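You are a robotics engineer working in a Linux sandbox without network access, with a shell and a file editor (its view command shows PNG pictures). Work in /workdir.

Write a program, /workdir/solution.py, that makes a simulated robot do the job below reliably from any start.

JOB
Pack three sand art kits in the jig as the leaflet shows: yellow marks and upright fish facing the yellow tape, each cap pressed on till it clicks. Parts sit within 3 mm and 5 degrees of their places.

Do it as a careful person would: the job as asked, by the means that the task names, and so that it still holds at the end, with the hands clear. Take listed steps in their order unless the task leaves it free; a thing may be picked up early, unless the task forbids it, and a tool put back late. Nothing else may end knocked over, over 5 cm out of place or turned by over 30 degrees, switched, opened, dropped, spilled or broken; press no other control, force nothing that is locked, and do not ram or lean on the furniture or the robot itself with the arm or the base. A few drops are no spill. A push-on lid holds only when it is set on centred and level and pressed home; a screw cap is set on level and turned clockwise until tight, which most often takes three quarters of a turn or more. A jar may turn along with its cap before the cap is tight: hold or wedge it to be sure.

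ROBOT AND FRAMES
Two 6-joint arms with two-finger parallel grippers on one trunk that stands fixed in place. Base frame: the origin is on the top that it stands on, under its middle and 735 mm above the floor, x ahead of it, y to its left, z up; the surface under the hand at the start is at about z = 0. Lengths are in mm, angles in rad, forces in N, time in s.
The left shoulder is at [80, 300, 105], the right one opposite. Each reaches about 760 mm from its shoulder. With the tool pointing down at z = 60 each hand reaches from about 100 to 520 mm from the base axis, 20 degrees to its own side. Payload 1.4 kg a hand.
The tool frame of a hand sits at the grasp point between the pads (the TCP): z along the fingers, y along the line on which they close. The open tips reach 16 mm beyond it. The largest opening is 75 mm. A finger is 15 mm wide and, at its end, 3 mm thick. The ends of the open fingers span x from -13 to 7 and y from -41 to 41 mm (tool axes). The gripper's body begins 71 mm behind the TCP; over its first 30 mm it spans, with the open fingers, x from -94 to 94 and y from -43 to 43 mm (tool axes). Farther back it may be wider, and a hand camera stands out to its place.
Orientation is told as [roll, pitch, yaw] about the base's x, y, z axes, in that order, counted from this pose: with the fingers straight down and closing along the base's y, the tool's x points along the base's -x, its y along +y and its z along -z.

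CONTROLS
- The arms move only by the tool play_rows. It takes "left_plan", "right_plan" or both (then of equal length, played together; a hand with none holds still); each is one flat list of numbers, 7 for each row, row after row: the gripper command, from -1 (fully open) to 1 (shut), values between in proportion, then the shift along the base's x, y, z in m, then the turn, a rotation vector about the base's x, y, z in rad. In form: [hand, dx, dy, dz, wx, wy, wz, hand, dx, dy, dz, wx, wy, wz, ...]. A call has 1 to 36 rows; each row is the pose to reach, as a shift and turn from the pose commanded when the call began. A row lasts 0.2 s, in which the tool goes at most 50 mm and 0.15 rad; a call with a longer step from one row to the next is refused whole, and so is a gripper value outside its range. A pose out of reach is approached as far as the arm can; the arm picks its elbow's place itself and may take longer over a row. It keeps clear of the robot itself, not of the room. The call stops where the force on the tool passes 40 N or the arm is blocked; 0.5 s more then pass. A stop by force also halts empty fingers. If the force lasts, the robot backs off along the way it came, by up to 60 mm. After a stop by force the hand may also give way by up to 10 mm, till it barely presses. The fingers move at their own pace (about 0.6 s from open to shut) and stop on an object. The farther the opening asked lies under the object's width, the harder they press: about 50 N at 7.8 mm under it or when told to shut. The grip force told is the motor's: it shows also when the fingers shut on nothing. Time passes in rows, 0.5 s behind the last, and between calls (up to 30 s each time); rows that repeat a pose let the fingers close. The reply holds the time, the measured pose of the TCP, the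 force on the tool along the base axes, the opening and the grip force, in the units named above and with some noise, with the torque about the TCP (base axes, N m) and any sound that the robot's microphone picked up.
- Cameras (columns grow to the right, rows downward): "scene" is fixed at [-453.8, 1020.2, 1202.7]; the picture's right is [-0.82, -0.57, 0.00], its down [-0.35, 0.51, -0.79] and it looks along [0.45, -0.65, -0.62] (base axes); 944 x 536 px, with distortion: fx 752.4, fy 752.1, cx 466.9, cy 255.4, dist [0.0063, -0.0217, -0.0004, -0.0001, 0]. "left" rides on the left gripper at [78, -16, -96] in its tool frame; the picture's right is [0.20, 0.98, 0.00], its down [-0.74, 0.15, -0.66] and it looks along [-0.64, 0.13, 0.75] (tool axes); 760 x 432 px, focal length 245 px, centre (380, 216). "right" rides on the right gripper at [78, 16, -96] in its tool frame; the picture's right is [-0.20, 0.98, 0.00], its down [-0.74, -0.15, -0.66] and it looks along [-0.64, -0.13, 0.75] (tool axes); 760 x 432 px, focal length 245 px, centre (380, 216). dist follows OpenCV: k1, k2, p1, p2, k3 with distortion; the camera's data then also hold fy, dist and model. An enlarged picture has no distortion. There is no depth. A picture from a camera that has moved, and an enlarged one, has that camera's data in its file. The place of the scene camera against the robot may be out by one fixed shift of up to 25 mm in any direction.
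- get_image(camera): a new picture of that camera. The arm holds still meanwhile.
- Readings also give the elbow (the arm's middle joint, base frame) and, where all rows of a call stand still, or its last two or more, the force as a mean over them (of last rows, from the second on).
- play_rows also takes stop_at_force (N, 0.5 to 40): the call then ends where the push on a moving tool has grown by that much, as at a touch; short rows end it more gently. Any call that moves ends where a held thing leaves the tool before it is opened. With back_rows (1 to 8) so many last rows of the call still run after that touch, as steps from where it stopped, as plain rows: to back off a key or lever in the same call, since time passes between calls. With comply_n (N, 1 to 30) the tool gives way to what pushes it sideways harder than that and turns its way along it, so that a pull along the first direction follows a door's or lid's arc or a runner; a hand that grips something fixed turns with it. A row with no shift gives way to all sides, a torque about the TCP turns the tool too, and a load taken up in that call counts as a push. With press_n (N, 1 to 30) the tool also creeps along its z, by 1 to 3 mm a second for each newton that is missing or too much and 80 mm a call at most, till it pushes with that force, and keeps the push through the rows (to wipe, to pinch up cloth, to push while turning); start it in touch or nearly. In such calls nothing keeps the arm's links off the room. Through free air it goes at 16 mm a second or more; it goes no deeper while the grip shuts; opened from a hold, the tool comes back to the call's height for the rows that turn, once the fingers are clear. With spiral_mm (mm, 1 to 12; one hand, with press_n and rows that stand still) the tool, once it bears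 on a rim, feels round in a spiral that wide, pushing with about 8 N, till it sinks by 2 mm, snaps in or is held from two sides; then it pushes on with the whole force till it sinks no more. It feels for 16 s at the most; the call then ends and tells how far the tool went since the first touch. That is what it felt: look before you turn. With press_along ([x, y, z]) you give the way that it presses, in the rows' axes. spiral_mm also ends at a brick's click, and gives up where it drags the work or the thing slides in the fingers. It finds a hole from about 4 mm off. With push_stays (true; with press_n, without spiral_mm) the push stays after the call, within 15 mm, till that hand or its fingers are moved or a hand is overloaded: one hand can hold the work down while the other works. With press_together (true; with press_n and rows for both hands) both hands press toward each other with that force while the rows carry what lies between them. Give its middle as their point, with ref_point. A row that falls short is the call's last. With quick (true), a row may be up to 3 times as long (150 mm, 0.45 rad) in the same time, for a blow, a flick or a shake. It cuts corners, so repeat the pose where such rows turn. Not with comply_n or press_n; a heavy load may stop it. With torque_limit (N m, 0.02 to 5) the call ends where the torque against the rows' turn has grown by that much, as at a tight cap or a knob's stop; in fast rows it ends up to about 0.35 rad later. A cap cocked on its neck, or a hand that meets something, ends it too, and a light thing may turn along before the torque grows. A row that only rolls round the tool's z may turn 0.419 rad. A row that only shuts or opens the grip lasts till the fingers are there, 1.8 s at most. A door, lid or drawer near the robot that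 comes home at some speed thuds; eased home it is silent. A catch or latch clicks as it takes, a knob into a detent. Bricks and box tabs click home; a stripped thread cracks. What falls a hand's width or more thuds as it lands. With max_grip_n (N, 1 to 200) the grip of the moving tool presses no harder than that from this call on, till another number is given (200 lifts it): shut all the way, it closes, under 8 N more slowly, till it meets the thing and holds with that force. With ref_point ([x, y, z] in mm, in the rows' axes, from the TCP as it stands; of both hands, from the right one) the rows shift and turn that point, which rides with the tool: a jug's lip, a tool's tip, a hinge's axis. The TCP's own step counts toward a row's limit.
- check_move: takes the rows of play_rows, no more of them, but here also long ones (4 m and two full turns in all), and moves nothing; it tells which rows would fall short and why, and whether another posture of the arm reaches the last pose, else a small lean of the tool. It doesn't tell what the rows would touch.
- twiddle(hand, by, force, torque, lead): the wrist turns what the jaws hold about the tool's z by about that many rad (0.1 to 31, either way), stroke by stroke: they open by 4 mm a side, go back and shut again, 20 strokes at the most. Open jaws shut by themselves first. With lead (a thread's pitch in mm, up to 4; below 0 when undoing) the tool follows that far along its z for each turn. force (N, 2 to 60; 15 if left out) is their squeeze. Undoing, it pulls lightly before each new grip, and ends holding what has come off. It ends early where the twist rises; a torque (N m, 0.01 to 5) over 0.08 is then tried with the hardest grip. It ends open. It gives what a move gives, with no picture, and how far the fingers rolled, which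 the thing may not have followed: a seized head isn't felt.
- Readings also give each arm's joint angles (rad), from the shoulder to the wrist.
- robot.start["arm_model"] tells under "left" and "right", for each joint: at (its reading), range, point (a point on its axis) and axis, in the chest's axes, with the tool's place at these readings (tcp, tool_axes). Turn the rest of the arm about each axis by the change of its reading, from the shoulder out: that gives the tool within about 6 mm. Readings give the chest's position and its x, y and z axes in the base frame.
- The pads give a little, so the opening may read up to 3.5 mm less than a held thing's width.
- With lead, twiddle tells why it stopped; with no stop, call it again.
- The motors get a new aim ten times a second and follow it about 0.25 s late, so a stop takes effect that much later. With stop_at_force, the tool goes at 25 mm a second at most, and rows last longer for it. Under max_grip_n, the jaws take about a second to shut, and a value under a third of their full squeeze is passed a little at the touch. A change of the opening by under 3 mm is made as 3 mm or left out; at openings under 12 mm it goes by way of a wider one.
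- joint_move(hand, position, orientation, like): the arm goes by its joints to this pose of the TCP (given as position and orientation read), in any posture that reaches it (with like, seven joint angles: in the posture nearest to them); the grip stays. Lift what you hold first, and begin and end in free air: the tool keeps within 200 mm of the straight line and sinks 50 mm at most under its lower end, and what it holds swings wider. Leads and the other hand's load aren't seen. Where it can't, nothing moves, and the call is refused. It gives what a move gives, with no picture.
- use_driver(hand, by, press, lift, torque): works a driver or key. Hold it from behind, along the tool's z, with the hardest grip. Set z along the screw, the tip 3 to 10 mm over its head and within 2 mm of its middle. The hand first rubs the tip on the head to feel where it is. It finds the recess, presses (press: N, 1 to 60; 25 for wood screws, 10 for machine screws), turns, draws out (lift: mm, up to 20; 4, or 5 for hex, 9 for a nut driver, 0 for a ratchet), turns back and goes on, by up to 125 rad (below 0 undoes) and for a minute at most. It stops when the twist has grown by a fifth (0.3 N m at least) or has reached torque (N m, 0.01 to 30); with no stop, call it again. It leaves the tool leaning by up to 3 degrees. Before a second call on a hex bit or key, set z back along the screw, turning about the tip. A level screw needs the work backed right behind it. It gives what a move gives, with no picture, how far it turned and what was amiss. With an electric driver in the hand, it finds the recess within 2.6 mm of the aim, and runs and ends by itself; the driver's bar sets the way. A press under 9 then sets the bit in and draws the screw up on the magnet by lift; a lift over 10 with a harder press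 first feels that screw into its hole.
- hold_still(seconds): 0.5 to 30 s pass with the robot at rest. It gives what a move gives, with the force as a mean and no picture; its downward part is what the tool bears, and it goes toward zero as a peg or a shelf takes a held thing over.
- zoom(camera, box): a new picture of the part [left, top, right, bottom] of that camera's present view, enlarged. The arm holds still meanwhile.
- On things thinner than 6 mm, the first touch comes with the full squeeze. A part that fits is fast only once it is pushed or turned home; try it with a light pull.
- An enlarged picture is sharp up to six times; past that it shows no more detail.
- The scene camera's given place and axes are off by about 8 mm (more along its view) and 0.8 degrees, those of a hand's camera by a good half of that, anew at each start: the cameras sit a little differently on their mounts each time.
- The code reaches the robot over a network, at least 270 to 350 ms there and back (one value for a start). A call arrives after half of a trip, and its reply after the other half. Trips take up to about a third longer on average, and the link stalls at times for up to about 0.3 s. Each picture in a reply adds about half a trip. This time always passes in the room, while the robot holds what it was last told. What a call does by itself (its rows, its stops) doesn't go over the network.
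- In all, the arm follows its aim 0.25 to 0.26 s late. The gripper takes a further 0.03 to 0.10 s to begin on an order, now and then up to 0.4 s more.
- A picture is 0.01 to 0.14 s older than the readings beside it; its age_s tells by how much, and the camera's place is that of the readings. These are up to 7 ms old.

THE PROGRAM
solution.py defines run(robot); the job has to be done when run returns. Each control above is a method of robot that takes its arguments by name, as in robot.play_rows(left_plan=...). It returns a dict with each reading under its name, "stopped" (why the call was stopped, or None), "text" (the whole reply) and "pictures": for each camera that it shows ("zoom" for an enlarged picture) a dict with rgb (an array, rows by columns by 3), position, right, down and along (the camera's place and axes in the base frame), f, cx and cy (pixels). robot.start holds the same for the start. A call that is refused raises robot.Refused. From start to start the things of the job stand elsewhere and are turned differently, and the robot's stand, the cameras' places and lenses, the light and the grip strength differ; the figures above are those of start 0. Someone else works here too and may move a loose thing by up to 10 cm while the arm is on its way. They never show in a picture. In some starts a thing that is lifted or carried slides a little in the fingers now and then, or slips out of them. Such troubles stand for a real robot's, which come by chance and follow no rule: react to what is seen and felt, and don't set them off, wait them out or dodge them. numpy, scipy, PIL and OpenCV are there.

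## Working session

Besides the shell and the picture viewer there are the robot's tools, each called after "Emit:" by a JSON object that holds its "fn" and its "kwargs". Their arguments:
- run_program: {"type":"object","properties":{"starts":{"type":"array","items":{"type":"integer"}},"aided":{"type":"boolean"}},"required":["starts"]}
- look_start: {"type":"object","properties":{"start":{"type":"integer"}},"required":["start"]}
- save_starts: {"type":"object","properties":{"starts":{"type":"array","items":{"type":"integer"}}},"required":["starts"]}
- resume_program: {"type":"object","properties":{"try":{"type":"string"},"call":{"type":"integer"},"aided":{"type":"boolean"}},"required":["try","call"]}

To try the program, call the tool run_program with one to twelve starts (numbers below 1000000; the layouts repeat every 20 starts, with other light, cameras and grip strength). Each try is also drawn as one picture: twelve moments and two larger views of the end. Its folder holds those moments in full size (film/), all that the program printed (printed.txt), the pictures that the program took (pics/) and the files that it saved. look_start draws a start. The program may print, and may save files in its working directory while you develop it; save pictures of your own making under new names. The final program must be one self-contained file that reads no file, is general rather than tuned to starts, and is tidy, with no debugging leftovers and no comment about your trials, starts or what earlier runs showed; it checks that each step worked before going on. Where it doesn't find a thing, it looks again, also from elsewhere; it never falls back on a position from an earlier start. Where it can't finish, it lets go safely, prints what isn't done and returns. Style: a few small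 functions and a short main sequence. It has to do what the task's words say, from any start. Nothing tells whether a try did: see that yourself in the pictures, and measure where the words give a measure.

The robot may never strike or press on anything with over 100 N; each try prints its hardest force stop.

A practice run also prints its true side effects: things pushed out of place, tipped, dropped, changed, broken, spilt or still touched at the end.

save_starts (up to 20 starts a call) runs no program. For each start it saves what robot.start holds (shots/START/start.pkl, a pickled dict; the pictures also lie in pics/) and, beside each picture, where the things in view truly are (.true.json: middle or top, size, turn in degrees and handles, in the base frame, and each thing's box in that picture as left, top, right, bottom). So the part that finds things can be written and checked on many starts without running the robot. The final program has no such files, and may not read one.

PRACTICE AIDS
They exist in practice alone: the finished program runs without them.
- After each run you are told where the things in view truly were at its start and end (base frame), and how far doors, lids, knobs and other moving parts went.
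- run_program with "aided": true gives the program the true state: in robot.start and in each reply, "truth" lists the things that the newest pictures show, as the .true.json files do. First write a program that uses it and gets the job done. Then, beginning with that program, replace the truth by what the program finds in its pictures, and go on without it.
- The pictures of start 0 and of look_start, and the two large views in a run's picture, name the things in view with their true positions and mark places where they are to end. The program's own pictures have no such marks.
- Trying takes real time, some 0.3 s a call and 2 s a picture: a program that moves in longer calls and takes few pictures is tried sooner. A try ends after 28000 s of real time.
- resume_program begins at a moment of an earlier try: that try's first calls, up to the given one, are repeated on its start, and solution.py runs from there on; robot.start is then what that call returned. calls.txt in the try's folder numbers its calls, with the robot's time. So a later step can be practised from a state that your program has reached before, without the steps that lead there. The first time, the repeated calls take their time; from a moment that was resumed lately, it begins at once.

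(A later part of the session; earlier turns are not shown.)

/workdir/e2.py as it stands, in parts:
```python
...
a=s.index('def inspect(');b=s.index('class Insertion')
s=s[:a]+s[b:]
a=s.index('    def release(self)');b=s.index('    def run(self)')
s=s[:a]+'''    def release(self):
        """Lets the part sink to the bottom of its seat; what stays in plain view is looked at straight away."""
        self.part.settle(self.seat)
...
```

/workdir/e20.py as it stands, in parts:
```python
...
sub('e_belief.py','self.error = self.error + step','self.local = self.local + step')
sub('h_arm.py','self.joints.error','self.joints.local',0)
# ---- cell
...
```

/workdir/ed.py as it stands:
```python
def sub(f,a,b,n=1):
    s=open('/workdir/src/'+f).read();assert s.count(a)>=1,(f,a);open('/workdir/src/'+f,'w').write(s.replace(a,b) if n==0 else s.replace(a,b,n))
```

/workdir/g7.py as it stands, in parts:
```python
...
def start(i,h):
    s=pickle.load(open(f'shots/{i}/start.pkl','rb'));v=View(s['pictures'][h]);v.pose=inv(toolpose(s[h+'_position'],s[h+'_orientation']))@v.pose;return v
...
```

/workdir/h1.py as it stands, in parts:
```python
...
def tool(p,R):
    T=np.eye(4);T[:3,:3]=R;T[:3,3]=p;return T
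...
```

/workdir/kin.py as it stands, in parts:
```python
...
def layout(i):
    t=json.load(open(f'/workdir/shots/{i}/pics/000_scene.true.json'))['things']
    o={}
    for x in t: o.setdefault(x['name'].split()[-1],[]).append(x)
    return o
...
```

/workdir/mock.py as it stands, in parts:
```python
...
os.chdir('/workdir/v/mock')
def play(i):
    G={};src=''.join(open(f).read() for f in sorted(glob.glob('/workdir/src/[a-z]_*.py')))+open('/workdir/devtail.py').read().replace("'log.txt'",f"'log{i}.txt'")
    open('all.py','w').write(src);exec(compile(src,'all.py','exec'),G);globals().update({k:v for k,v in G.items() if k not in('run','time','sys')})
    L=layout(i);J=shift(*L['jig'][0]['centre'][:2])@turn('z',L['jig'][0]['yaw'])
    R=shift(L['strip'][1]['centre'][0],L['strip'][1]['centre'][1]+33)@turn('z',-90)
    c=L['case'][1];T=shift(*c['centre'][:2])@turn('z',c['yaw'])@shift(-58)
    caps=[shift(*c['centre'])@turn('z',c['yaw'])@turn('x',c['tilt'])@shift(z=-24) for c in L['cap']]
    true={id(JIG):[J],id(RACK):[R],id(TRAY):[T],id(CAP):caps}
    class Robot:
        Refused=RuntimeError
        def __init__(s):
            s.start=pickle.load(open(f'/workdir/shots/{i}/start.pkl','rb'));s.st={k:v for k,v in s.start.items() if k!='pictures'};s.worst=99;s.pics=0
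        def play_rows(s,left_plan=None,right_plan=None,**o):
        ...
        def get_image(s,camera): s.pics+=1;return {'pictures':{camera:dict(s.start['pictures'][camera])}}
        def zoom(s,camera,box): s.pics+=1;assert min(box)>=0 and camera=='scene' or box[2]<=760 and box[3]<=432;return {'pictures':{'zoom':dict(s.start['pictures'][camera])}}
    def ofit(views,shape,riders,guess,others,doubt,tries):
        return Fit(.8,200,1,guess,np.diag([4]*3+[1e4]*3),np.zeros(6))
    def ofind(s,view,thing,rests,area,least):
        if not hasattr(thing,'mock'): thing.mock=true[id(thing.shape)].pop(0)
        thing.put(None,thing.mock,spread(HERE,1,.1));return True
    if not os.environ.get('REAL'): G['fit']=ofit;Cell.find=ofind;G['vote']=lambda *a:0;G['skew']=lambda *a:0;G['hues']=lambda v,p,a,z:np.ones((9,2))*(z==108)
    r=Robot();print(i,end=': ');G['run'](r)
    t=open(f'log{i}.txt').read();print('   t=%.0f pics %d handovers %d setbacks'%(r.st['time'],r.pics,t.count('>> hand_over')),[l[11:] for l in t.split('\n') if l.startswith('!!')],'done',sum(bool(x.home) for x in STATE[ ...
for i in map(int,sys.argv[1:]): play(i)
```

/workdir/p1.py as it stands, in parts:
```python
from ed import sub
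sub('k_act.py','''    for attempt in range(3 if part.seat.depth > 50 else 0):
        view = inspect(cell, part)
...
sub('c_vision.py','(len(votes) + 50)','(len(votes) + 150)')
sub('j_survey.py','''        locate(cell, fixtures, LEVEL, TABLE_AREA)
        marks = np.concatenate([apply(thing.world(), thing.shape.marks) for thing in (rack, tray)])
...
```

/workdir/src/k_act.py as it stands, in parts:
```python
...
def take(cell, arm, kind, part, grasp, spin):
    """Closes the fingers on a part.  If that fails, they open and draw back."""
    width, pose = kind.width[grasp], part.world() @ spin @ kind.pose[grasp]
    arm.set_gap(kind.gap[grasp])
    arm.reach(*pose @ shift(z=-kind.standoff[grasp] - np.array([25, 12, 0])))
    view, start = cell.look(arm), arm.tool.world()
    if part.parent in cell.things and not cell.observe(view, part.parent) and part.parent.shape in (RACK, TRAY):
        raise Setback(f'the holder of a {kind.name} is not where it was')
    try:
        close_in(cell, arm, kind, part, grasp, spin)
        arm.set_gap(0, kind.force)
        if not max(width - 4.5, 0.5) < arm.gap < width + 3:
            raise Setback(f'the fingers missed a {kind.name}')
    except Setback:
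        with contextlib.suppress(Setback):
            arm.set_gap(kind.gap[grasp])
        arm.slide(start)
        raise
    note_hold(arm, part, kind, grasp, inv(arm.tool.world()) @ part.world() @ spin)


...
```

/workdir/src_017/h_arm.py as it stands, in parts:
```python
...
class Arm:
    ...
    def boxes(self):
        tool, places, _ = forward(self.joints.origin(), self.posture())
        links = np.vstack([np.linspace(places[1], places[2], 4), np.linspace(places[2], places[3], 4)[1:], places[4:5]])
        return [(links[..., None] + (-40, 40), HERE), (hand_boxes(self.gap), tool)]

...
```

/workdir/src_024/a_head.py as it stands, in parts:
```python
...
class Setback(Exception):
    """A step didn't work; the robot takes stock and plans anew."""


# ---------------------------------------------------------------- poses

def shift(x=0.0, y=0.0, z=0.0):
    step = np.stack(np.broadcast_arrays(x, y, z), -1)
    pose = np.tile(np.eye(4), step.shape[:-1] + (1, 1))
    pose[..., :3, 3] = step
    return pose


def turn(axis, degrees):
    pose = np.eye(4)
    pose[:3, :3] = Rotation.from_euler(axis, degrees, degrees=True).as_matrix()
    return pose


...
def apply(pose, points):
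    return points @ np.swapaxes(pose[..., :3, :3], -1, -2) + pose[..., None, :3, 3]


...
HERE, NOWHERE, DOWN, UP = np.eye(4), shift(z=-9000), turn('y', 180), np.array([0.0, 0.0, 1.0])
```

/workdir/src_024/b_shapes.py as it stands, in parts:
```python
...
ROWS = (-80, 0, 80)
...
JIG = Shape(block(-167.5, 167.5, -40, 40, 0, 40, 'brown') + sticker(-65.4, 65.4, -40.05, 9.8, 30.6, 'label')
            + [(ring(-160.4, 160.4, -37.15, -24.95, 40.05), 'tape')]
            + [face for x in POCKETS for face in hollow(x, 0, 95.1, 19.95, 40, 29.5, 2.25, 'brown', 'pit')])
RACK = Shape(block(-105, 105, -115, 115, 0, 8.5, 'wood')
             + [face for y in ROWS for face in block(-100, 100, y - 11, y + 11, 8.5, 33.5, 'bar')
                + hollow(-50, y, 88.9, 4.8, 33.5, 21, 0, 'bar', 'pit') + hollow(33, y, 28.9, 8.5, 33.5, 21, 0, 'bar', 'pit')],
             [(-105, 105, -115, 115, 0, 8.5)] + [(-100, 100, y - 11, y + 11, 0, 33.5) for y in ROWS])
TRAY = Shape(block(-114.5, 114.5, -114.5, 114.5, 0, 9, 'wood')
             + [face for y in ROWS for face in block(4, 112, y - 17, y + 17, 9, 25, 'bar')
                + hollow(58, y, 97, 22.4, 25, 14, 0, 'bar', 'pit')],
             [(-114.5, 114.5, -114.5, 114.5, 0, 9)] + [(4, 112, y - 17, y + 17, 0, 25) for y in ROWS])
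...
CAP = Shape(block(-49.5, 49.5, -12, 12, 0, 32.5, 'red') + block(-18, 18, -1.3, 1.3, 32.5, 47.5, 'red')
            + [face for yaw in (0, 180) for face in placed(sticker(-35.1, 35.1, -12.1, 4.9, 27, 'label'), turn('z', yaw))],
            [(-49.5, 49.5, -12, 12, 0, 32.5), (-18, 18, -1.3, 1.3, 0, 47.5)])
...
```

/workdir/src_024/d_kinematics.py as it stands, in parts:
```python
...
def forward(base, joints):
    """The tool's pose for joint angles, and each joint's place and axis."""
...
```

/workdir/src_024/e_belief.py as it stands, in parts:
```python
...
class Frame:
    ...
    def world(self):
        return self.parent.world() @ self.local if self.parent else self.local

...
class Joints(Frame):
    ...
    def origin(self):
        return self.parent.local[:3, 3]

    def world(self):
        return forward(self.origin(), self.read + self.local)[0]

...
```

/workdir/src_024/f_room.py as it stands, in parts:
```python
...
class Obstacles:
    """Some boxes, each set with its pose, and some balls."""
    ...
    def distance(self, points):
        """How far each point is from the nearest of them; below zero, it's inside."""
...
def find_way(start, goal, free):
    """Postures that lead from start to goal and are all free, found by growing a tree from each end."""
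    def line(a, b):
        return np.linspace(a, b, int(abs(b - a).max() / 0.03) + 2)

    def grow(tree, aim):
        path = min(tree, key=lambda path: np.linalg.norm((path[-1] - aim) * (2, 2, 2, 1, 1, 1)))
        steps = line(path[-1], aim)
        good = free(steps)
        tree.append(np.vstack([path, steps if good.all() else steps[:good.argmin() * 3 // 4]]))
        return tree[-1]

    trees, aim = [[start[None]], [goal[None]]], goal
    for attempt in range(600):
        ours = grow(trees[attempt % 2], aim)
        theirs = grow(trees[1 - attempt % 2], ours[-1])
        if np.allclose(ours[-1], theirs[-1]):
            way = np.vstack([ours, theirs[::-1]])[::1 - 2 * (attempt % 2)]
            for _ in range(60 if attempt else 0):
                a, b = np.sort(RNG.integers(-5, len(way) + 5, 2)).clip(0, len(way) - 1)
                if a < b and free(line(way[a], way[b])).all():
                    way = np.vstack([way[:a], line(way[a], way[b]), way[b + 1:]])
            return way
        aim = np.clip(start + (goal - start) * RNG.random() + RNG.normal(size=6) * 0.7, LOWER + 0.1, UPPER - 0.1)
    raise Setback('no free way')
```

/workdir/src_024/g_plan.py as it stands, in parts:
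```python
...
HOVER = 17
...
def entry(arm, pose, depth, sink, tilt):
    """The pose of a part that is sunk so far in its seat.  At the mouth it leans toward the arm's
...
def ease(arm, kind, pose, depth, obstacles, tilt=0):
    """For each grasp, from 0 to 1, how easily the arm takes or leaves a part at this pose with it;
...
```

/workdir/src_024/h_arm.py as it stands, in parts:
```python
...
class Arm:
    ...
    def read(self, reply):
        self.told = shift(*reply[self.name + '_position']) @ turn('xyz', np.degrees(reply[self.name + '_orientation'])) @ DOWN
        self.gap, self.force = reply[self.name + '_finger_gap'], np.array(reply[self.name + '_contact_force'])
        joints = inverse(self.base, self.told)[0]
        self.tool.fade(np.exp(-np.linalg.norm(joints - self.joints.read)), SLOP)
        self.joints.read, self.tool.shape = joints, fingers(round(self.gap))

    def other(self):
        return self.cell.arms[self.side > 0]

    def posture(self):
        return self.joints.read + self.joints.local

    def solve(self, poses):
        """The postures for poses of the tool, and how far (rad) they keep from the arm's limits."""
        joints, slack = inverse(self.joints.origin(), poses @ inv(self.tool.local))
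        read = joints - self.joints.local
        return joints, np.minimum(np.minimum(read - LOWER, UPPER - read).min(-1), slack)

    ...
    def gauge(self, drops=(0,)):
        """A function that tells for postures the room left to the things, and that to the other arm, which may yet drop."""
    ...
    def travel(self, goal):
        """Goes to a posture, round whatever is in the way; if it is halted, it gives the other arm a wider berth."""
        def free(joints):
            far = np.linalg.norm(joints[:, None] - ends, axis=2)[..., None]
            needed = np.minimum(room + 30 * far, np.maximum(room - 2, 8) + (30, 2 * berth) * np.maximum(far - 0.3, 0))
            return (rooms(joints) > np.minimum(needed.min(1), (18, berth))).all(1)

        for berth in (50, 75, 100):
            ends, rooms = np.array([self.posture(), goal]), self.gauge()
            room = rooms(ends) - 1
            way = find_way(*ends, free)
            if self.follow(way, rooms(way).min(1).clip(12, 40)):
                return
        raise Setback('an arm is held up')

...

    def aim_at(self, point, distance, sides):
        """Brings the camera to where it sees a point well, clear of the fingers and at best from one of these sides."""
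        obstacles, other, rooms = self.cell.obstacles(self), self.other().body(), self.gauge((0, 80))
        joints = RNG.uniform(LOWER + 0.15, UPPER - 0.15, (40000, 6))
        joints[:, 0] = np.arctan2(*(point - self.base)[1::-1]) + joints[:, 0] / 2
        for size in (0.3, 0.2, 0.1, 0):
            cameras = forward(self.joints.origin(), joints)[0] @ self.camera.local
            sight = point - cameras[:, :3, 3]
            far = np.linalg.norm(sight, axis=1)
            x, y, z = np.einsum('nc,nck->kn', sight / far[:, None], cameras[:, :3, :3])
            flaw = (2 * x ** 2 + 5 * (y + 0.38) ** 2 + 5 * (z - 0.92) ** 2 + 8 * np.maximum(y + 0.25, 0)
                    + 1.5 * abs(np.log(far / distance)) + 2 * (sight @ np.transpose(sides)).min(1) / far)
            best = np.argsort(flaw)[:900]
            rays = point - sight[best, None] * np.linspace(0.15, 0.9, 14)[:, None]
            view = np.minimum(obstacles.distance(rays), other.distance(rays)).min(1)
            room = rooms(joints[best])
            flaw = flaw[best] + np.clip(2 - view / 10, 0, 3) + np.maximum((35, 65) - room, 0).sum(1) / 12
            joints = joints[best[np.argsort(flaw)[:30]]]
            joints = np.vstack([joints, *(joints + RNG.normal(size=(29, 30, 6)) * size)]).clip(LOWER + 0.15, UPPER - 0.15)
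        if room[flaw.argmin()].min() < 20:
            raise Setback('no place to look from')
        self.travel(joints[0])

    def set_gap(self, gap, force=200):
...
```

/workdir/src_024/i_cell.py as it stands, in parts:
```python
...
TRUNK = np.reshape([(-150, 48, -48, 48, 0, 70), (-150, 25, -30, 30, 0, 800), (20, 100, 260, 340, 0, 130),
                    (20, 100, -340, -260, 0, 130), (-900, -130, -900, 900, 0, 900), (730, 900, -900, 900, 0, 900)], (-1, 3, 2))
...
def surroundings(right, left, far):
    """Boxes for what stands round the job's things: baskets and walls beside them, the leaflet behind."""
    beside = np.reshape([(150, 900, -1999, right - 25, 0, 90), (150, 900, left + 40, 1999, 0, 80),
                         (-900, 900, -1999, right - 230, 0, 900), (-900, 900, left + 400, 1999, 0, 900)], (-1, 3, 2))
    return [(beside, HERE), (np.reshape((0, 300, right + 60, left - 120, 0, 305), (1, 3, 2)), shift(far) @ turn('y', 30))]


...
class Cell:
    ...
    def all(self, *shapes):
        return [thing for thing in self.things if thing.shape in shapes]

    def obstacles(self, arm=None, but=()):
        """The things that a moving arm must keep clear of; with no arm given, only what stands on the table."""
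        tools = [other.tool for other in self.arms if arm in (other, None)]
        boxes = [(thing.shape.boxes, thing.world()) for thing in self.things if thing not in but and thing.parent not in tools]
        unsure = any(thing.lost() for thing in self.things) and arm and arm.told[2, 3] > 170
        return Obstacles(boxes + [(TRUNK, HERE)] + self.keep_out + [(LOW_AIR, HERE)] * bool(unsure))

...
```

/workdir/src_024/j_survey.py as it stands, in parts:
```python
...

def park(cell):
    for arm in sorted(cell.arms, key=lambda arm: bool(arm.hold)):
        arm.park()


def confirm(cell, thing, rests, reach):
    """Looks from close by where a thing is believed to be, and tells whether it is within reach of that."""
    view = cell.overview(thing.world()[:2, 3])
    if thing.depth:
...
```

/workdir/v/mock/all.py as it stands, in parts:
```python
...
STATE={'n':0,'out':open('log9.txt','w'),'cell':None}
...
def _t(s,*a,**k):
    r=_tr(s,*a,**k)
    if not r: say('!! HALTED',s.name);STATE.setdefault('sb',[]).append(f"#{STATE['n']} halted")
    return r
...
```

```bash
cd /workdir; python - <<'E'
s=open('mock.py').read()
s=s.replace("L=layout(i);J=","L,like=(layout(i),i) if i<100 else invent(i);J=").replace("f'/workdir/shots/{i}/start.pkl'","f'/workdir/shots/{like}/start.pkl'")
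s=s.replace("def play(i):",'''def invent(i):
    rng=np.random.default_rng(i)
    off,like=[((0,0),0),((0,0),0),((0,0),0),((0,250),1),((50,250),2),((0,300),5),((-50,350),9),((50,300),5),((-50,250),1),((0,350),9)][rng.integers(10)]
    off=np.array(off,float);R=shift(*(off+(295,-425)))@turn('z',-90)
    while True:
        c=np.r_[off+(295,137)+rng.uniform(-1,1,2)*(16,13),65];yaw=-90+rng.uniform(-6,6);T=shift(*c[:2])@turn('z',yaw)@shift(-58)
        j=np.r_[off+(rng.uniform(236,275),rng.uniform(-235,5)),20];jy=rng.uniform(-180,180);J=shift(*j[:2])@turn('z',jy)
        P=apply(J,JIG.marks)
        if Obstacles([(RACK.boxes,R),(TRAY.boxes,T),(TRUNK,HERE)]+surroundings(off[1]-530,off[1]+310,off[0]+410)).distance(P).min()>8: break
    caps=[]
    for y in ROWS:
        for _ in range(1000):
            p=apply(T,np.array([[-60,y,33.]]))[0]
            cap=dict(centre=p,yaw=yaw,tilt=0) if rng.random()<.35 else dict(centre=np.r_[p[:2]+rng.uniform((-40,-20),(40,55)),21],yaw=rng.uniform(-180,180),tilt=90)
            pose=lambda c:shift(*c['centre'])@turn('z',c['yaw'])@turn('x',c['tilt'])@shift(z=-24)
            if Obstacles([(TRAY.boxes[1:],T)]+[(CAP.boxes,pose(o)) for o in caps]).distance(apply(pose(cap),CAP.marks)).min()>3: break
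        caps.append(cap)
    print(off,j[:2].round(),round(jy),end=' ')
    return dict(jig=[dict(centre=j,yaw=jy)],strip=[0,dict(centre=off+(295,-458))],case=[0,dict(centre=c,yaw=yaw)],cap=caps),like
def play(i):''')
open('mock.py','w').write(s)
E
cat > mockr.sh <<'E'
export OMP_NUM_THREADS=1 OPENBLAS_NUM_THREADS=1; cd /workdir; a=$1; b=$2; (python mock.py $(seq $a 2 $b) > v/mock1.txt 2>&1 & python mock.py $(seq $((a+1)) 2 $b) > v/mock2.txt 2>&1; wait); cat v/mock1.txt v/mock2.txt | grep -v "^  File\|^Setback" | sed 's/cpu [0-9]* rss.*//' | paste -sd' ' | sed 's/ \([0-9]\{3\}:\)/\n\1/g; s/  */ /g' > v/mockr.txt; wc -l < v/mockr.txt; grep -v "setbacks \[\] done 15" v/mockr.txt | cut -c1-260
E
bash mockr.sh 100 127
```

```text
Still running in the background as job /tmp/bash_jobs.1000/dbec5bd3a79d (pid 11220).
```

```bash
cat /tmp/bash_jobs.1000/dbec5bd3a79d/stdout /tmp/bash_jobs.1000/dbec5bd3a79d/stderr; cut -c1-120 /workdir/v/mockr.txt | head -30
```

```text
29
[ 50. 300.] [325. 185.] 98
100: t=1826 pics 374 handovers 15 setbacks ['the hands have no place to meet'] done 15 [ 50. 250.] [288. 181.] -48
102: Gave up: no free way. Not packed: 1 x strip, 3 x stick, 3 x cap. t=1331 pics 230 handovers 6 setbacks ['no free way', 'no free way', 'no free way', 'no free way', 'no free way', 'no free way', 'no free way', 'no free way', 'no free way', 'no free way', 'n
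104: t=1716 pics 356 handovers 14 setbacks ['the hands have no place to meet'] done 15 [ 0. 300.] [258. 162.] 61
110: Gave up: no strip can be brought to its place. Not packed: 1 x strip, 3 x stick, 3 x cap. t=1053 pics 182 handovers 1 setbacks ['no strip can be brought to its place', 'no strip can be brought to its place', 'no strip can be brought to its place', 'no str
120: t=1268 pics 279 handovers 3 setbacks ['no free way', 'no free way', 'no free way', 'no free way', 'no free way'] done 15 [-50. 250.] [218. 136.] 98
124: t=1922 pics 375 handovers 14 setbacks ['no free way', 'no free way', 'no free way', 'no free way', 'no free way', 'no free way'] done 15 [ 0. 250.] [238. 124.] 52
115: Gave up: no free way. Not packed: 2 x cap. t=1842 pics 349 handovers 12 setbacks ['the hands have no place to meet', 'the hands have no place to meet', 'the hands have no place to meet', 'no free way', 'no free way', 'no free way', 'no free way', 'no free
123: t=1162 pics 263 handovers 3 setbacks ['no free way'] done 15 [ 50. 250.] [317. 134.] 80
[ 50. 300.] [325. 185.] 98
100: t=1826 pics 374 handovers 15 setbacks ['the hands have no place to meet'] done 15 [ 50. 250.] [288. 181.] -48
102: Gave up: no free way. Not packed: 1 x strip, 3 x stick, 3 x cap. t=1331 pics 230 handovers 6 setbacks ['no free way
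104: t=1716 pics 356 handovers 14 setbacks ['the hands have no place to meet'] done 15 [ 0. 300.] [258. 162.] 61
106: t=1232 pics 271 handovers 5 setbacks [] done 15 [0. 0.] [ 246. -108.] 77
108: t=1453 pics 299 handovers 5 setbacks [] done 15 [ 0. 300.] [249. 166.] -57
110: Gave up: no strip can be brought to its place. Not packed: 1 x strip, 3 x stick, 3 x cap. t=1053 pics 182 handovers
112: t=1209 pics 259 handovers 3 setbacks [] done 15 [0. 0.] [ 242. -119.] 120
114: t=1226 pics 259 handovers 3 setbacks [] done 15 [0. 0.] [ 262. -112.] -109
116: t=1089 pics 265 handovers 4 setbacks [] done 15 [ 0. 250.] [247. 125.] -125
118: t=1138 pics 265 handovers 4 setbacks [] done 15 [ 0. 250.] [237. 128.] -56
120: t=1268 pics 279 handovers 3 setbacks ['no free way', 'no free way', 'no free way', 'no free way', 'no free way'] do
122: t=1516 pics 335 handovers 12 setbacks [] done 15 [-50. 250.] [212. 149.] 94
124: t=1922 pics 375 handovers 14 setbacks ['no free way', 'no free way', 'no free way', 'no free way', 'no free way', '
126: t=1219 pics 265 handovers 4 setbacks [] done 15 [ 0. 250.] [251. 100.] 55
101: t=1222 pics 277 handovers 6 setbacks [] done 15 [ 0. 300.] [259. 188.] 69
103: t=1296 pics 283 handovers 7 setbacks [] done 15 [0. 0.] [ 267. -144.] -53
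105: t=1043 pics 247 handovers 1 setbacks [] done 15 [0. 0.] [247. -97.] -134
107: t=1258 pics 295 handovers 9 setbacks [] done 15 [ 0. 300.] [274. 190.] 60
109: t=1153 pics 265 handovers 4 setbacks [] done 15 [ 50. 250.] [295. 124.] 139
111: t=1547 pics 345 handovers 15 setbacks [] done 15 [0. 0.] [240. -67.] -43
113: t=1147 pics 259 handovers 3 setbacks [] done 15 [-50. 350.] [193. 247.] -134
115: Gave up: no free way. Not packed: 2 x cap. t=1842 pics 349 handovers 12 setbacks ['the hands have no place to meet'
117: t=1047 pics 247 handovers 1 setbacks [] done 15 [ 50. 250.] [290. 147.] -106
119: t=1090 pics 253 handovers 2 setbacks [] done 15 [0. 0.] [ 268. -119.] 118
121: t=1190 pics 253 handovers 2 setbacks [] done 15 [0. 0.] [ 239. -117.] -70
123: t=1162 pics 263 handovers 3 setbacks ['no free way'] done 15 [ 50. 250.] [317. 134.] 80
125: t=1533 pics 325 handovers 11 setbacks [] done 15 [ 0. 300.] [259. 166.] -49
127: t=1203 pics 283 handovers 7 setbacks [] done 15
```

```bash
cd /workdir/v/mock; for i in 102 115 120 123 124; do echo == $i; grep -n -B7 -m1 "SETBACK no free" log$i.txt | grep -v "fit\[" | cut -c1-170;  grep "^>>\|^!!" log$i.txt | grep -A6 -m1 "no free" | cut -c1-100 | paste -sd'|'; done
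```

```text
== 102
463-#439 t=589 right rows=2 d=[0. 0. 7.] p=[ 345. -208.  120.] f=[ 0.5 -0.6  0.5] gap=24  
464-#440 t=590 right rows=2 d=[0. 0. 7.] p=[ 345. -208.  127.] f=[ 0.5 -0.6  0.5] gap=24  
465-#441 get_image {'camera': 'right'}
466-#442 t=591 right rows=1 d=[ 0.  -0.  14.5] p=[ 345.  -208.   141.5] f=[ 0.5 -0.6  0.5] gap=24  
467->> put right strip 207
468-#443 t=595 right rows=15 d=[-148.5   478.74   94.8 ] p=[196.5  270.74 236.3 ] f=[ 0.5 -0.6  0.5] gap=24  
469-#444 get_image {'camera': 'right'}
470:!! SETBACK no free way
!! SETBACK no free way|>> take_stock  strip|>> put right strip 207|!! SETBACK no free way|>> take_stock  strip|>> put right strip 207|!! SETBACK no free way
== 115
842-#791 t=1142 right rows=1 d=[0. 0. 0.] p=[311.73 -18.03 115.24] f=[-0.1  0.7  0.4] gap=23.0 {'max_grip_n': 45} 
843-#792 t=1143 left rows=1 d=[0. 0. 0.] p=[331.88  32.8   93.23] f=[-1.1 -1.1  0.3] gap=46.5 {'max_grip_n': 200} 
844-#793 t=1145 left rows=4 d=[ 7.72 34.74 35.13] p=[339.59  67.54 128.35] f=[-1.1 -1.1  0.3] gap=46.5  
845->> put right cap 23
846-#794 t=1149 left rows=19 d=[ 25.49 232.46 495.13] p=[365.09 300.   623.48] f=[-1.1 -1.1  0.3] gap=46.5  
847-#795 t=1154 right rows=21 d=[-130.8   250.12   59.16] p=[180.93 232.09 174.4 ] f=[-0.1  0.7  0.4] gap=23.0  
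848-#796 get_image {'camera': 'right'}
849:!! SETBACK no free way
!! SETBACK no free way|>> take_stock  cap|>> put right cap 23|!! SETBACK no free way|>> take_stock  cap|>> put right cap 23|!! SETBACK no free way
== 120
422-#402 t=527 right rows=2 d=[-0.  0.  7.] p=[ 375. -208.  104.] f=[-1.3 -1.4 -0.7] gap=24  
423-#403 t=528 right rows=2 d=[0. 0. 7.] p=[ 375. -208.  111.] f=[-1.3 -1.4 -0.7] gap=24  
424-#404 get_image {'camera': 'right'}
425-#405 t=529 right rows=1 d=[-0.  -0.  14.5] p=[ 375.  -208.   125.5] f=[-1.3 -1.4 -0.7] gap=24  
426->> put right strip 180
427-#406 t=533 right rows=16 d=[-216.91  431.85   94.31] p=[158.09 223.85 219.81] f=[-1.3 -1.4 -0.7] gap=24  
428-#407 get_image {'camera': 'right'}
429:!! SETBACK no free way
!! SETBACK no free way|>> take_stock  strip|>> put right strip 180|!! SETBACK no free way|>> take_stock  strip|>> put right strip 180|!! SETBACK no free way
== 123
72-#68 t=164 left rows=2 d=[0. 0. 7.] p=[368.57 128.45 124.  ] f=[-0.8  0.2 -0.1] gap=22  
73-#69 t=166 left rows=2 d=[-0.  0.  7.] p=[368.57 128.45 131.  ] f=[-0.8  0.2 -0.1] gap=22  
74-#70 get_image {'camera': 'left'}
75-#71 t=167 left rows=1 d=[ 0.  0. 14.] p=[368.57 128.45 145.  ] f=[-0.8  0.2 -0.1] gap=22  
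76->> put left case 31
77-#72 t=169 left rows=9 d=[-166.39 -142.21   25.  ] p=[202.18 -13.76 170.  ] f=[-0.8  0.2 -0.1] gap=22  
78-#73 get_image {'camera': 'left'}
79:!! SETBACK no free way
!! SETBACK no free way|>> take_stock  case|>> put left case 31|>> take  left case CASE[289. 124.  11.] 32 |>> put left case 32|>> take  right case CASE[209. 120.  11.] 96 |>> put right case 96
== 124
235-#221 t=331 left rows=1 d=[0. 0. 0.] p=[424.93  -4.24 397.62] f=[ 0.6 -0.7 -0.5] gap=1 {'max_grip_n': 50} 
236-#222 t=332 right rows=1 d=[0. 0. 0.] p=[427.85 -58.6  400.24] f=[-1.3 -1.4 -0.7] gap=30.0 {'max_grip_n': 200} 
237-#223 t=334 right rows=6 d=[-33.87 -65.53 -13.56] p=[ 393.98 -124.12  386.68] f=[-1.3 -1.4 -0.7] gap=30.0  
238->> put left board 233
239-#224 t=338 right rows=16 d=[ -28.9  -175.88  236.81] p=[ 365.09 -300.    623.48] f=[-1.3 -1.4 -0.7] gap=30.0  
240-#225 t=343 left rows=23 d=[-215.63   53.22 -182.78] p=[209.3   48.99 214.84] f=[ 0.6 -0.7 -0.5] gap=1  
241-#226 get_image {'camera': 'left'}
242:!! SETBACK no free way
!! SETBACK no free way|>> take_stock  board|>> put left board 233|>> take  left board BOARD[ 245. -125.   12.] 68 |>> hand_over  left right 334|>> take  right board BOARD[344. -81. 430.] 334 |>> hand_over  right left 244
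```

```bash
cd /workdir; for i in 102 115; do grep "^>>\|^!!" v/mock/log$i.txt | grep -A60 -m1 "no free" | grep -v take_stock | cut -c1-50 | paste -sd'|' | sed 's/!! SETBACK//g; s/>> //g'; done; grep "^>>\|^!!" v/mock/log110.txt | tail -34 | head -10 | cut -c1-70| paste -sd'|'
cat > nw.py <<'E'
import sys,re
src=open('/workdir/mock.py').read().replace("    r=Robot();",'''    _t=Arm.travel
    def tr(s,goal):
        try: return _t(s,goal)
        except G['Setback']:
            c=STATE['cell'];print('\\nstart',s.posture(),'goal',goal,'other',s.other().posture(),'rooms',s.gauge()(np.array([s.posture(),goal])).ravel())
            L=np.linspace(s.posture(),goal,12);print(s.gauge()(L).T.round());print('cam',(forward(s.joints.origin(),goal)[0]@s.camera.local)[:3,3],'tool',s.other().tool.world()[:3,3],flush=True)
            raise SystemExit
    Arm.travel=tr
    r=Robot();''')
exec(src)
E
export OMP_NUM_THREADS=1 OPENBLAS_NUM_THREADS=1; (python nw.py 102; python nw.py 123; python nw.py 124) > v/1.txt 2>&1 & (python nw.py 115; python nw.py 120) > v/2.txt 2>&1; wait; cat v/1.txt v/2.txt
```

```text
 no free way|put right strip 207| no free way|put right strip 207| no free way|put right strip 207| no free way|put right strip 207| no free way|hand_over  right left 312|take  left strip STRIP[411. -26. 373.] 312 |hand_over  left right 194|take  right strip STRIP[388. -82. 306.] 194 |put right strip 194| no free way|put right strip 194| no free way|locate    |put right strip 194| no free way|put right strip 194| no free way|put right strip 194| no free way|hand_over  right left 312|take  left strip STRIP[376. -65. 293.] 312 |hand_over  left right 181|take  right strip STRIP[384. -71. 295.] 181 |put right strip 181| no free way|put right strip 181| no free way|put right strip 181|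 no free way|set_down  right
 no free way|put right cap 23| no free way|put right cap 23| no free way|put right cap 23| no free way|locate    |hand_over  right left 139|take  left cap CAP[377.  20. 170.] 139 |hand_over  left right 21|take  right cap CAP[375. 110. 183.] 21 |put right cap 21| no free way|put right cap 21| no free way|put right cap 21| no free way|put right cap 21| no free way|put right cap 21| no free way|hand_over  right left 163|take  left cap CAP[363.  91. 387.] 163 |hand_over  left right 113|take  right cap CAP[403. -42. 483.] 113 |put right cap 113| no free way|set_down  right
>> take  left board BOARD[375. -75.  12.] 43 |>> hand_over  left right 170|>> take  right board BOARD[390. 106. 247.] 170 |>> put right board 170|>> take  left strip STRIP[ 215. -158.   12.] 34 |>> put left strip 34|>> take  right strip STRIP[ 295. -158.   12.] 205 |>> put right strip 205|!! SETBACK no strip can be brought to its place|>> take_stock  strip
[ 50. 250.] [288. 181.] -48 102: 
start [-0.   -0.3   1.05  0.45  0.    0.  ] goal [ 1.64  0.24  2.4   1.39 -0.88 -0.61] other [ 1.48  0.68  0.8   0.7  -0.63  0.42] rooms [39.34 64.14 38.01 96.13]
[[ 39.  58.  80. 103. 120. 113. 110.  66.  37.  36.  44.  38.]
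 [ 64.  54.  45.  43.  37.  37.  36.  41.  51.  64.  79.  96.]]
cam [156.19 459.27 211.82] tool [196.5  270.74 236.3 ]
[0. 0.] [ 239. -117.] -70 123: 
start [-0.   -0.3   1.05  0.45  0.    0.  ] goal [ 1.98 -0.95  2.34  1.27 -0.84  1.91] other [-1.15  0.37  1.2   1.46 -0.01  0.08] rooms [ 39.34 178.49  40.03  77.97]
[[ 39.  28.  22.  23.  30.  43.  64.  47.  50.  62.  51.  40.]
 [178. 111.  49.   3.  -4. -26. -61. -17.  11.  38.  64.  78.]]
cam [ -30.96 -144.02  207.91] tool [202.18 -13.76 170.  ]
[-50. 250.] [212. 149.] 94 124: 
start [ 0.   -0.3   1.05  0.45  0.   -0.  ] goal [ 1.89 -0.45  1.83  1.39 -0.92  1.22] other [-1.07  0.08  1.36  1.47 -0.05  0.42] rooms [ 39.34 243.06  40.89  84.63]
[[ 39.  39.  42.  49.  59.  72.  67.  58.  44.  46.  37.  41.]
 [243. 190. 139.  96.  67.  41.  24.  15.   1.  22.  54.  85.]]
cam [ -14.22 -127.72  241.58] tool [209.3   48.99 214.84]
[-50. 350.] [193. 247.] -134 115: 
start [ 0.   -0.3   1.05  0.45 -0.   -0.  ] goal [ 1.62  0.22  2.1   1.39 -0.72 -0.96] other [ 1.42  0.77  0.65  1.1  -0.36  0.52] rooms [ 39.34  75.62  58.75 110.91]
[[ 39.  57.  77.  97.  99.  89.  94. 106.  89.  72.  67.  59.]
 [ 76.  61.  53.  44.  40.  41.  45.  55.  67.  81.  96. 111.]]
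cam [177.46 524.92 222.96] tool [180.93 232.09 174.4 ]
[  0. 250.] [237. 128.] -56 120: 
start [ 0.   -0.3   1.05  0.45 -0.    0.  ] goal [ 0.95  0.17  2.13  1.39 -0.67 -0.94] other [ 1.52  0.67  0.7   1.1  -0.61  0.73] rooms [39.34 57.46 35.06 67.58]
[[ 39.  55.  72.  90. 109. 104.  97. 100.  95.  74.  46.  35.]
 [ 57.  51.  44.  43.  41.  38.  41.  44.  47.  52.  59.  68.]]
cam [282.84 390.9  225.44] tool [158.09 223.85 219.81]
```

```bash
cd /workdir; cat > nr.py <<'E'
import sys,re
src=open('/workdir/mock.py').read().replace("    r=Robot();",'''    _p=G['plan']
    def pl(cell,kind,seats):
        try: return _p(cell,kind,seats)
        except G['Setback']:
            for seat in seats:
                if not any(t.seat is seat for t in cell.things):
                    pose=seat.parent.world()@seat.local;print('seat',pose[:3,3])
                    for arm in cell.arms:
                        e=ease(arm,kind,pose,seat.depth,cell.obstacles(),kind.tilt)[0]
                        e0=ease(arm,kind,pose,seat.depth,Obstacles([(TRUNK[-1:],HERE)]),kind.tilt)[0]
                        print(arm.name,'best',e.max(),'sees',(e*kind.sees_foot).max(),'no obstacles',e0.max(),(e0*kind.sees_foot).max())
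                        for g in np.argsort(-e0)[:6]: print('  ',g,e[g],e0[g],kind.sees_foot[g],kind.width[g],kind.pose[g][:3,3],kind.pose[g][:3,2])
                        sink=kind.sink(seat.depth);P=[entry(arm,pose[None,None],seat.depth,d,kind.tilt)@kind.pose for d in(sink,-HOVER)]
                        j,m=arm.solve(np.stack(P)[:,0]);g=np.where(kind.sees_foot&(sink>=18),m.min(0),-9).argmax();print('   margin',m[:,g],j[:,g],kind.pose[g][:3,3],kind.pose[g][:3,2],kind.width[g])
            print('parts',[(p.world()[:3,3],[ease(a,kind,p.world(),p.depth,cell.obstacles(but=[p]))[0].max() for a in cell.arms]) for p in cell.all(kind.shape) if not p.seat])
            raise SystemExit
    G['plan']=pl
    r=Robot();''')
exec(src)
E
export OMP_NUM_THREADS=1 OPENBLAS_NUM_THREADS=1; python nr.py 110
```

```text
[  0. 300.] [249. 166.] -57 110: seat [173.93 274.44  12.5 ]
left best 0.0 sees 0.0 no obstacles 0.12046832117318755 0.12046832117318755
   7 0.0 0.12046832117318755 True 6 [ 0.  0. 52.] [ 0.26  0.   -0.97]
   163 0.0 0.07293794549040704 True 25 [ 0.  0. 52.] [ 0.    0.26 -0.97]
   8 0.0 0.04686235121753961 True 6 [ 0.  0. 52.] [ 0.37  0.   -0.93]
   312 0.0 0.0 False 6 [5.47 0.   8.96] [-0.34  0.    0.94]
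   313 0.0 0.0 False 6 [0. 0. 8.] [-0.  0.  1.]
   314 0.0 0.0 False 6 [-5.47  0.    8.96] [0.34 0.   0.94]
   margin [0.1  0.01] [[-0.22 -0.72  2.16  1.44 -0.18  0.75]
 [-0.22 -0.78  2.04  1.52 -0.18  0.76]] [ 0.  0. 52.] [ 0.26  0.   -0.97] 6
right best 0.0 sees 0.0 no obstacles 1.0 1.0
   194 0.0 1.0 True 25 [ 0.  0. 68.] [ 0.    0.87 -0.5 ]
   207 0.0 1.0 True 25 [ 0.  0. 76.] [ 0.    0.87 -0.5 ]
   220 0.0 1.0 False 25 [ 0.  0. 88.] [ 0.    0.87 -0.5 ]
   168 0.0 1.0 True 25 [ 0.  0. 52.] [ 0.    0.87 -0.5 ]
   129 0.0 1.0 False 6 [ 0.  0. 76.] [-0.87  0.   -0.5 ]
   181 0.0 1.0 True 25 [ 0.  0. 60.] [ 0.    0.87 -0.5 ]
   margin [0.22 0.31] [[ 1.2   0.7   1.08  0.51  0.79 -0.6 ]
 [ 1.19  0.56  1.23  0.37  0.81 -0.59]] [ 0.  0. 52.] [-0.87  0.   -0.5 ] 6
parts [(array([ 375., -158.,   12.]), [np.float64(1.0), np.float64(1.0)])]
```

```bash
cd /workdir; cp -r src src_final1; python - <<'E'
from ed import sub
sub('a_head.py','''plans anew."""
''','''plans anew."""


class Blocked(Setback):
    """An arm finds no way to where it should go."""
''')
sub('f_room.py',"raise Setback('no free way')","raise Blocked('no free way')")
sub('h_arm.py','''        """Goes to a posture, round whatever is in the way; if it is halted, it gives the other arm a wider berth."""
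        def free(joints):
''','''        """Goes to a posture, round whatever is in the way.  It gives the other arm a narrower berth
        if there is no way else, and a wider one if it is halted."""
        def free(berth, joints):
''')
sub('h_arm.py','''            way = find_way(*ends, free)
''','''            try:
                way = find_way(*ends, functools.partial(free, berth))
            except Blocked:
                way = find_way(*ends, functools.partial(free, berth * 0.55))
''')
sub('h_arm.py',"raise Setback('an arm is held up')","raise Blocked('an arm is held up')")
sub('h_arm.py','''    def aim_at(self, point, distance, sides):
        """Brings the camera to where it sees a point well, clear of the fingers and at best from one of these sides."""
''','''    def viewpoint(self, point, distance, sides, tried):
        """A posture unlike those tried in which the camera sees a point well, clear of the fingers
        and at best from one of these sides."""
''')
sub('h_arm.py','''(sight @ np.transpose(sides)).min(1) / far)
''','''(sight @ np.transpose(sides)).min(1) / far
                    + 3 * sum(np.linalg.norm(joints - posture, axis=1) < 1 for posture in tried))
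''')
sub('h_arm.py','''            raise Setback('no place to look from')
        self.travel(joints[0])
''','''            raise Blocked('no room to look from')
        return joints[0]

    def aim_at(self, point, distance, sides):
        """Brings the camera to the best viewpoint that the arm can get to."""
        tried = []
        for _ in range(3):
            with contextlib.suppress(Blocked):
                tried.append(self.viewpoint(point, distance, sides, tried))
                return self.travel(tried[-1])
        raise Setback('no place to look from')
''')
sub('k_act.py','''        except Setback:
            setbacks, unsure = setbacks + 1, True
            cell.mistrust += 1
            if setbacks > 12:
                raise
''','''        except Setback as trouble:
            setbacks, unsure = setbacks + 1, True
            cell.mistrust += 1
            if setbacks > 12:
                raise
            print(f'Trying again: {trouble}.')
''')
s=open('mock.py').read()
s=s.replace("[l[11:] for l in t.split('\\n') if l.startswith('!!')]","dict(__import__('collections').Counter(l[11:] for l in t.split('\\n') if l.startswith('!!')))")
s=s.replace("r=Robot();print(i,end=': ');","G['print']=lambda *a,**k:(None if str(a[0]).startswith(('cpu','Trying')) else print(*a,end=' ')) if 'file' not in k else print(*a,**k)\n    r=Robot();print(i,end=': ');")
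open('mock.py','w').write(s)
E
cat > mockr.sh <<'E'
export OMP_NUM_THREADS=1 OPENBLAS_NUM_THREADS=1; cd /workdir; echo "$@" | tr ' ' '\n' | xargs -P2 -n1 sh -c 'python mock.py $0 2>&1 | paste -sd" "' | sed 's/  */ /g' > v/mockr.txt; wc -l < v/mockr.txt; grep -v "setbacks {} done 15" v/mockr.txt | cut -c1-260
E
bash mockr.sh 102 115 120 123 124 128 129 130 131 132 133 134 135 136 137 138 139
```

```text
17
[ 50. 250.] [288. 181.] -48 102: t=1154 pics 289 handovers 8 setbacks {'no free way': 2} done 15
[-50. 350.] [193. 247.] -134 115: t=1302 pics 292 handovers 9 setbacks {'the hands have no place to meet': 3, 'no free way': 4} done 15
[0. 0.] [ 239. -117.] -70 123: t=1133 pics 259 handovers 3 setbacks {'no free way': 1} done 15
[-50. 250.] [212. 149.] 94 124: t=1616 pics 340 handovers 13 setbacks {'no free way': 2, 'the hands have no place to meet': 1} done 15
[ 50. 300.] [301. 176.] 131 128: t=1442 pics 325 handovers 12 setbacks {'no free way': 1} done 15
[ 0. 250.] [237. 128.] -56 120: Gave up: no free way. Not packed: 1 x strip, 3 x stick, 3 x cap. t=566 pics 140 handovers 0 setbacks {'no free way': 29} done 8
[ 50. 300.] [309. 198.] 116 134: t=1778 pics 374 handovers 15 setbacks {'no free way': 2} done 15
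[ 0. 350.] [241. 292.] 35 136: Gave up: no board can be brought to its place. Not packed: 1 x board, 3 x strip, 3 x stick, 3 x cap. t=974 pics 146 handovers 2 setbacks {'no board can be brought to its place': 13} done 5
[ 50. 250.] [307. 144.] -62 139: t=1043 pics 265 handovers 4 setbacks {'no free way': 1} done 15
```

```bash
cd /workdir; grep -v "fit\[\|zoom\|get_image" v/mock/log120.txt | grep -B3 -A32 -m1 "no free" | cut -c1-110; grep ^ARM v/mock/log120.txt; export OMP_NUM_THREADS=1 OPENBLAS_NUM_THREADS=1; sed -i 's/            raise SystemExit/            G["cnt"]=G.get("cnt",0)+1\n            if G["cnt"]>1: raise SystemExit\n            raise/' nw.py; python nw.py 120 > v/1.txt 2>&1 & python nr.py 136; wait; cat v/1.txt
```

```text
#405 t=529 right rows=1 d=[-0.  -0.  14.5] p=[ 375.  -208.   125.5] f=[-1.3 -1.4 -0.7] gap=24  
>> put right strip 180
#406 t=533 right rows=16 d=[-216.91  431.85   94.31] p=[158.09 223.85 219.81] f=[-1.3 -1.4 -0.7] gap=24  
!! SETBACK no free way
#408 t=537 left rows=14 d=[  30.08  102.35 -413.31] p=[395.17 402.35 210.17] f=[ 0.6 -0.7 -0.5] gap=30.0  
#409 t=540 left rows=13 d=[-129.48  -40.12 -105.75] p=[265.69 362.23 104.42] f=[ 0.6 -0.7 -0.5] gap=30.0  
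#412 t=542 right rows=4 d=[  0.53   2.85 -24.83] p=[158.62 226.7  194.98] f=[-1.3 -1.4 -0.7] gap=24  
#415 t=543 right rows=2 d=[ 0.19  1.03 -8.94] p=[158.81 227.73 186.04] f=[-1.3 -1.4 -0.7] gap=24  
#418 t=544 right rows=2 d=[ 0.09  0.46 -3.97] p=[158.9  228.19 182.07] f=[-1.3 -1.4 -0.7] gap=24  
#419 t=546 right rows=2 d=[ 0.09  0.46 -3.97] p=[158.98 228.64 178.09] f=[-1.3 -1.4 -0.7] gap=24  
#420 t=547 right rows=3 d=[ 0.45  2.38 -8.8 ] p=[159.43 231.02 169.3 ] f=[-1.3 -1.4 -0.7] gap=24  
#421 t=549 right rows=4 d=[ 0.48  2.57 -9.84] p=[159.91 233.59 159.45] f=[-1.3 -1.4 -0.7] gap=24  
#422 t=550 right rows=3 d=[ 0.19  1.03 -9.65] p=[160.1  234.62 149.8 ] f=[-1.3 -1.4 -0.7] gap=24  
#423 t=551 right rows=1 d=[-0. -0. -0.] p=[160.1  234.62 149.8 ] f=[-1.3 -1.4 -0.7] gap=24  
#424 t=552 right rows=1 d=[0. 0. 0.] p=[160.1  234.62 149.8 ] f=[-1.3 -1.4 -0.7] gap=53.0 {'max_grip_n': 200} 
#425 t=553 right rows=1 d=[ 0.  0. 10.] p=[160.1  234.62 159.8 ] f=[-1.3 -1.4 -0.7] gap=53.0  
!! SETBACK no free way
!! SETBACK no free way
>> take_stock  strip
!! SETBACK no free way
!! SETBACK no free way
>> take_stock  strip
!! SETBACK no free way
!! SETBACK no free way
>> take_stock  strip
!! SETBACK no free way
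!! SETBACK no free way
>> take_stock  strip
!! SETBACK no free way
!! SETBACK no free way
>> take_stock  strip
!! SETBACK no free way
!! SETBACK no free way
>> take_stock  strip
!! SETBACK no free way
!! SETBACK no free way
ARM left [0. 0. 0. 0. 0. 0.] [0. 0. 0.] [ 79.25 -15.59 -96.11]
ARM right [0. 0. 0. 0. 0. 0.] [0. 0. 0.] [ 78.45  16.84 -96.28]
[  0. 350.] [241. 292.] 35 136: seat [146.7  234.53  12.5 ]
left best 0.0 sees 0.0 no obstacles 0.0 0.0
   0 0.0 0.0 True 2 [-30.   0.  52.] [ 0.37  0.   -0.93]
   1 0.0 0.0 True 2 [-30.   0.  52.] [ 0.5   0.   -0.87]
   2 0.0 0.0 True 2 [-30.   0.  52.] [ 0.6  0.  -0.8]
   3 0.0 0.0 True 2 [-30.   0.  52.] [ 0.71  0.   -0.71]
   4 0.0 0.0 True 2 [-30.   0.  52.] [ 0.87  0.   -0.5 ]
   5 0.0 0.0 True 2 [-30.   0.  60.] [ 0.  0. -1.]
   margin [-0.01 -0.11] [[-0.44 -0.64  2.13  1.55  0.1  -1.04]
 [-0.35 -0.73  1.98  1.65  0.05 -0.96]] [ 0.  0. 60.] [ 0.12  0.   -0.99] 2
right best 0.0 sees 0.0 no obstacles 1.0 1.0
   42 0.0 1.0 False 2 [-30.   0.  88.] [ 0.71  0.   -0.71]
   43 0.0 1.0 False 2 [-30.   0.  88.] [ 0.87  0.   -0.5 ]
   166 0.0 1.0 False 2 [ 30.   0. 100.] [ 0.87  0.   -0.5 ]
   56 0.0 1.0 False 2 [-30.   0. 100.] [ 0.87  0.   -0.5 ]
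   96 0.0 1.0 False 2 [ 0.  0. 88.] [ 0.87  0.   -0.5 ]
   83 0.0 1.0 False 2 [ 0.  0. 76.] [ 0.87  0.   -0.5 ]
   margin [0.44 0.53] [[ 1.66  0.47  1.43  0.48 -0.86  0.71]
 [ 1.68  0.35  1.54  0.35 -0.9   0.69]] [-30.   0.  52.] [ 0.87  0.   -0.5 ] 2
parts [(array([375., -25.,  12.]), [np.float64(1.0), np.float64(1.0)])]
[  0. 250.] [237. 128.] -56 120: 
start [ 0.95  0.17  2.13  1.39 -0.67 -0.94] goal [ 0.   -0.3   1.05  0.45  0.    0.  ] other [ 1.51  0.75  0.78  1.03 -0.6   0.74] rooms [35.06 60.99 39.34 38.27]
[[ 35.  46.  74.  95. 100.  97. 104. 109.  90.  72.  55.  39.]
 [ 61.  49.  38.  28.  20.  14.  11.  11.  14.  20.  28.  38.]]
cam [304.22 284.41 514.79] tool [160.1  234.62 159.8 ]

start [ 0.95  0.17  2.13  1.39 -0.67 -0.94] goal [ 0.   -0.3   1.05  0.45  0.    0.  ] other [ 1.51  0.75  0.78  1.03 -0.6   0.74] rooms [35.06 60.99 39.34 38.27]
[[ 35.  46.  74.  95. 100.  97. 104. 109.  90.  72.  55.  39.]
 [ 61.  49.  38.  28.  20.  14.  11.  11.  14.  20.  28.  38.]]
cam [304.22 284.41 514.79] tool [160.1  234.62 159.8 ]
```

```bash
cd /workdir; python - <<'E'
from ed import sub
sub('j_survey.py','''def park(cell):
    for arm in sorted(cell.arms, key=lambda arm: bool(arm.hold)):
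        arm.park()
''','''def park(cell):
    """Parks both arms: the one with an empty hand first, unless the other is in its way."""
    first, second = sorted(cell.arms, key=lambda arm: bool(arm.hold))
    with contextlib.suppress(Blocked):
        first.park()
    second.park()
    first.park()
''')
E
python - <<'E'
from kin import layout
import numpy as np
for i in range(20):
    j=layout(i)['jig'][0];a=np.radians(j['yaw']);P=np.array(j['centre'][:2])+np.outer((-132,-110,110,138),(np.cos(a),np.sin(a)))
    print(i,int(min(np.linalg.norm(P-(60,s),axis=1).min() for s in(300,-300))),end='; ')
E
bash mockr.sh 120 $(seq 140 199)
```

```text
0 202; 1 261; 2 280; 3 297; 4 295; 5 215; 6 253; 7 184; 8 266; 9 166; 10 219; 11 207; 12 287; 13 275; 14 239; 15 146; 16 226; 17 302; 18 178; 19 299; 
Still running in the background as job /tmp/bash_jobs.1000/bede3c2c534d (pid 11603).
```

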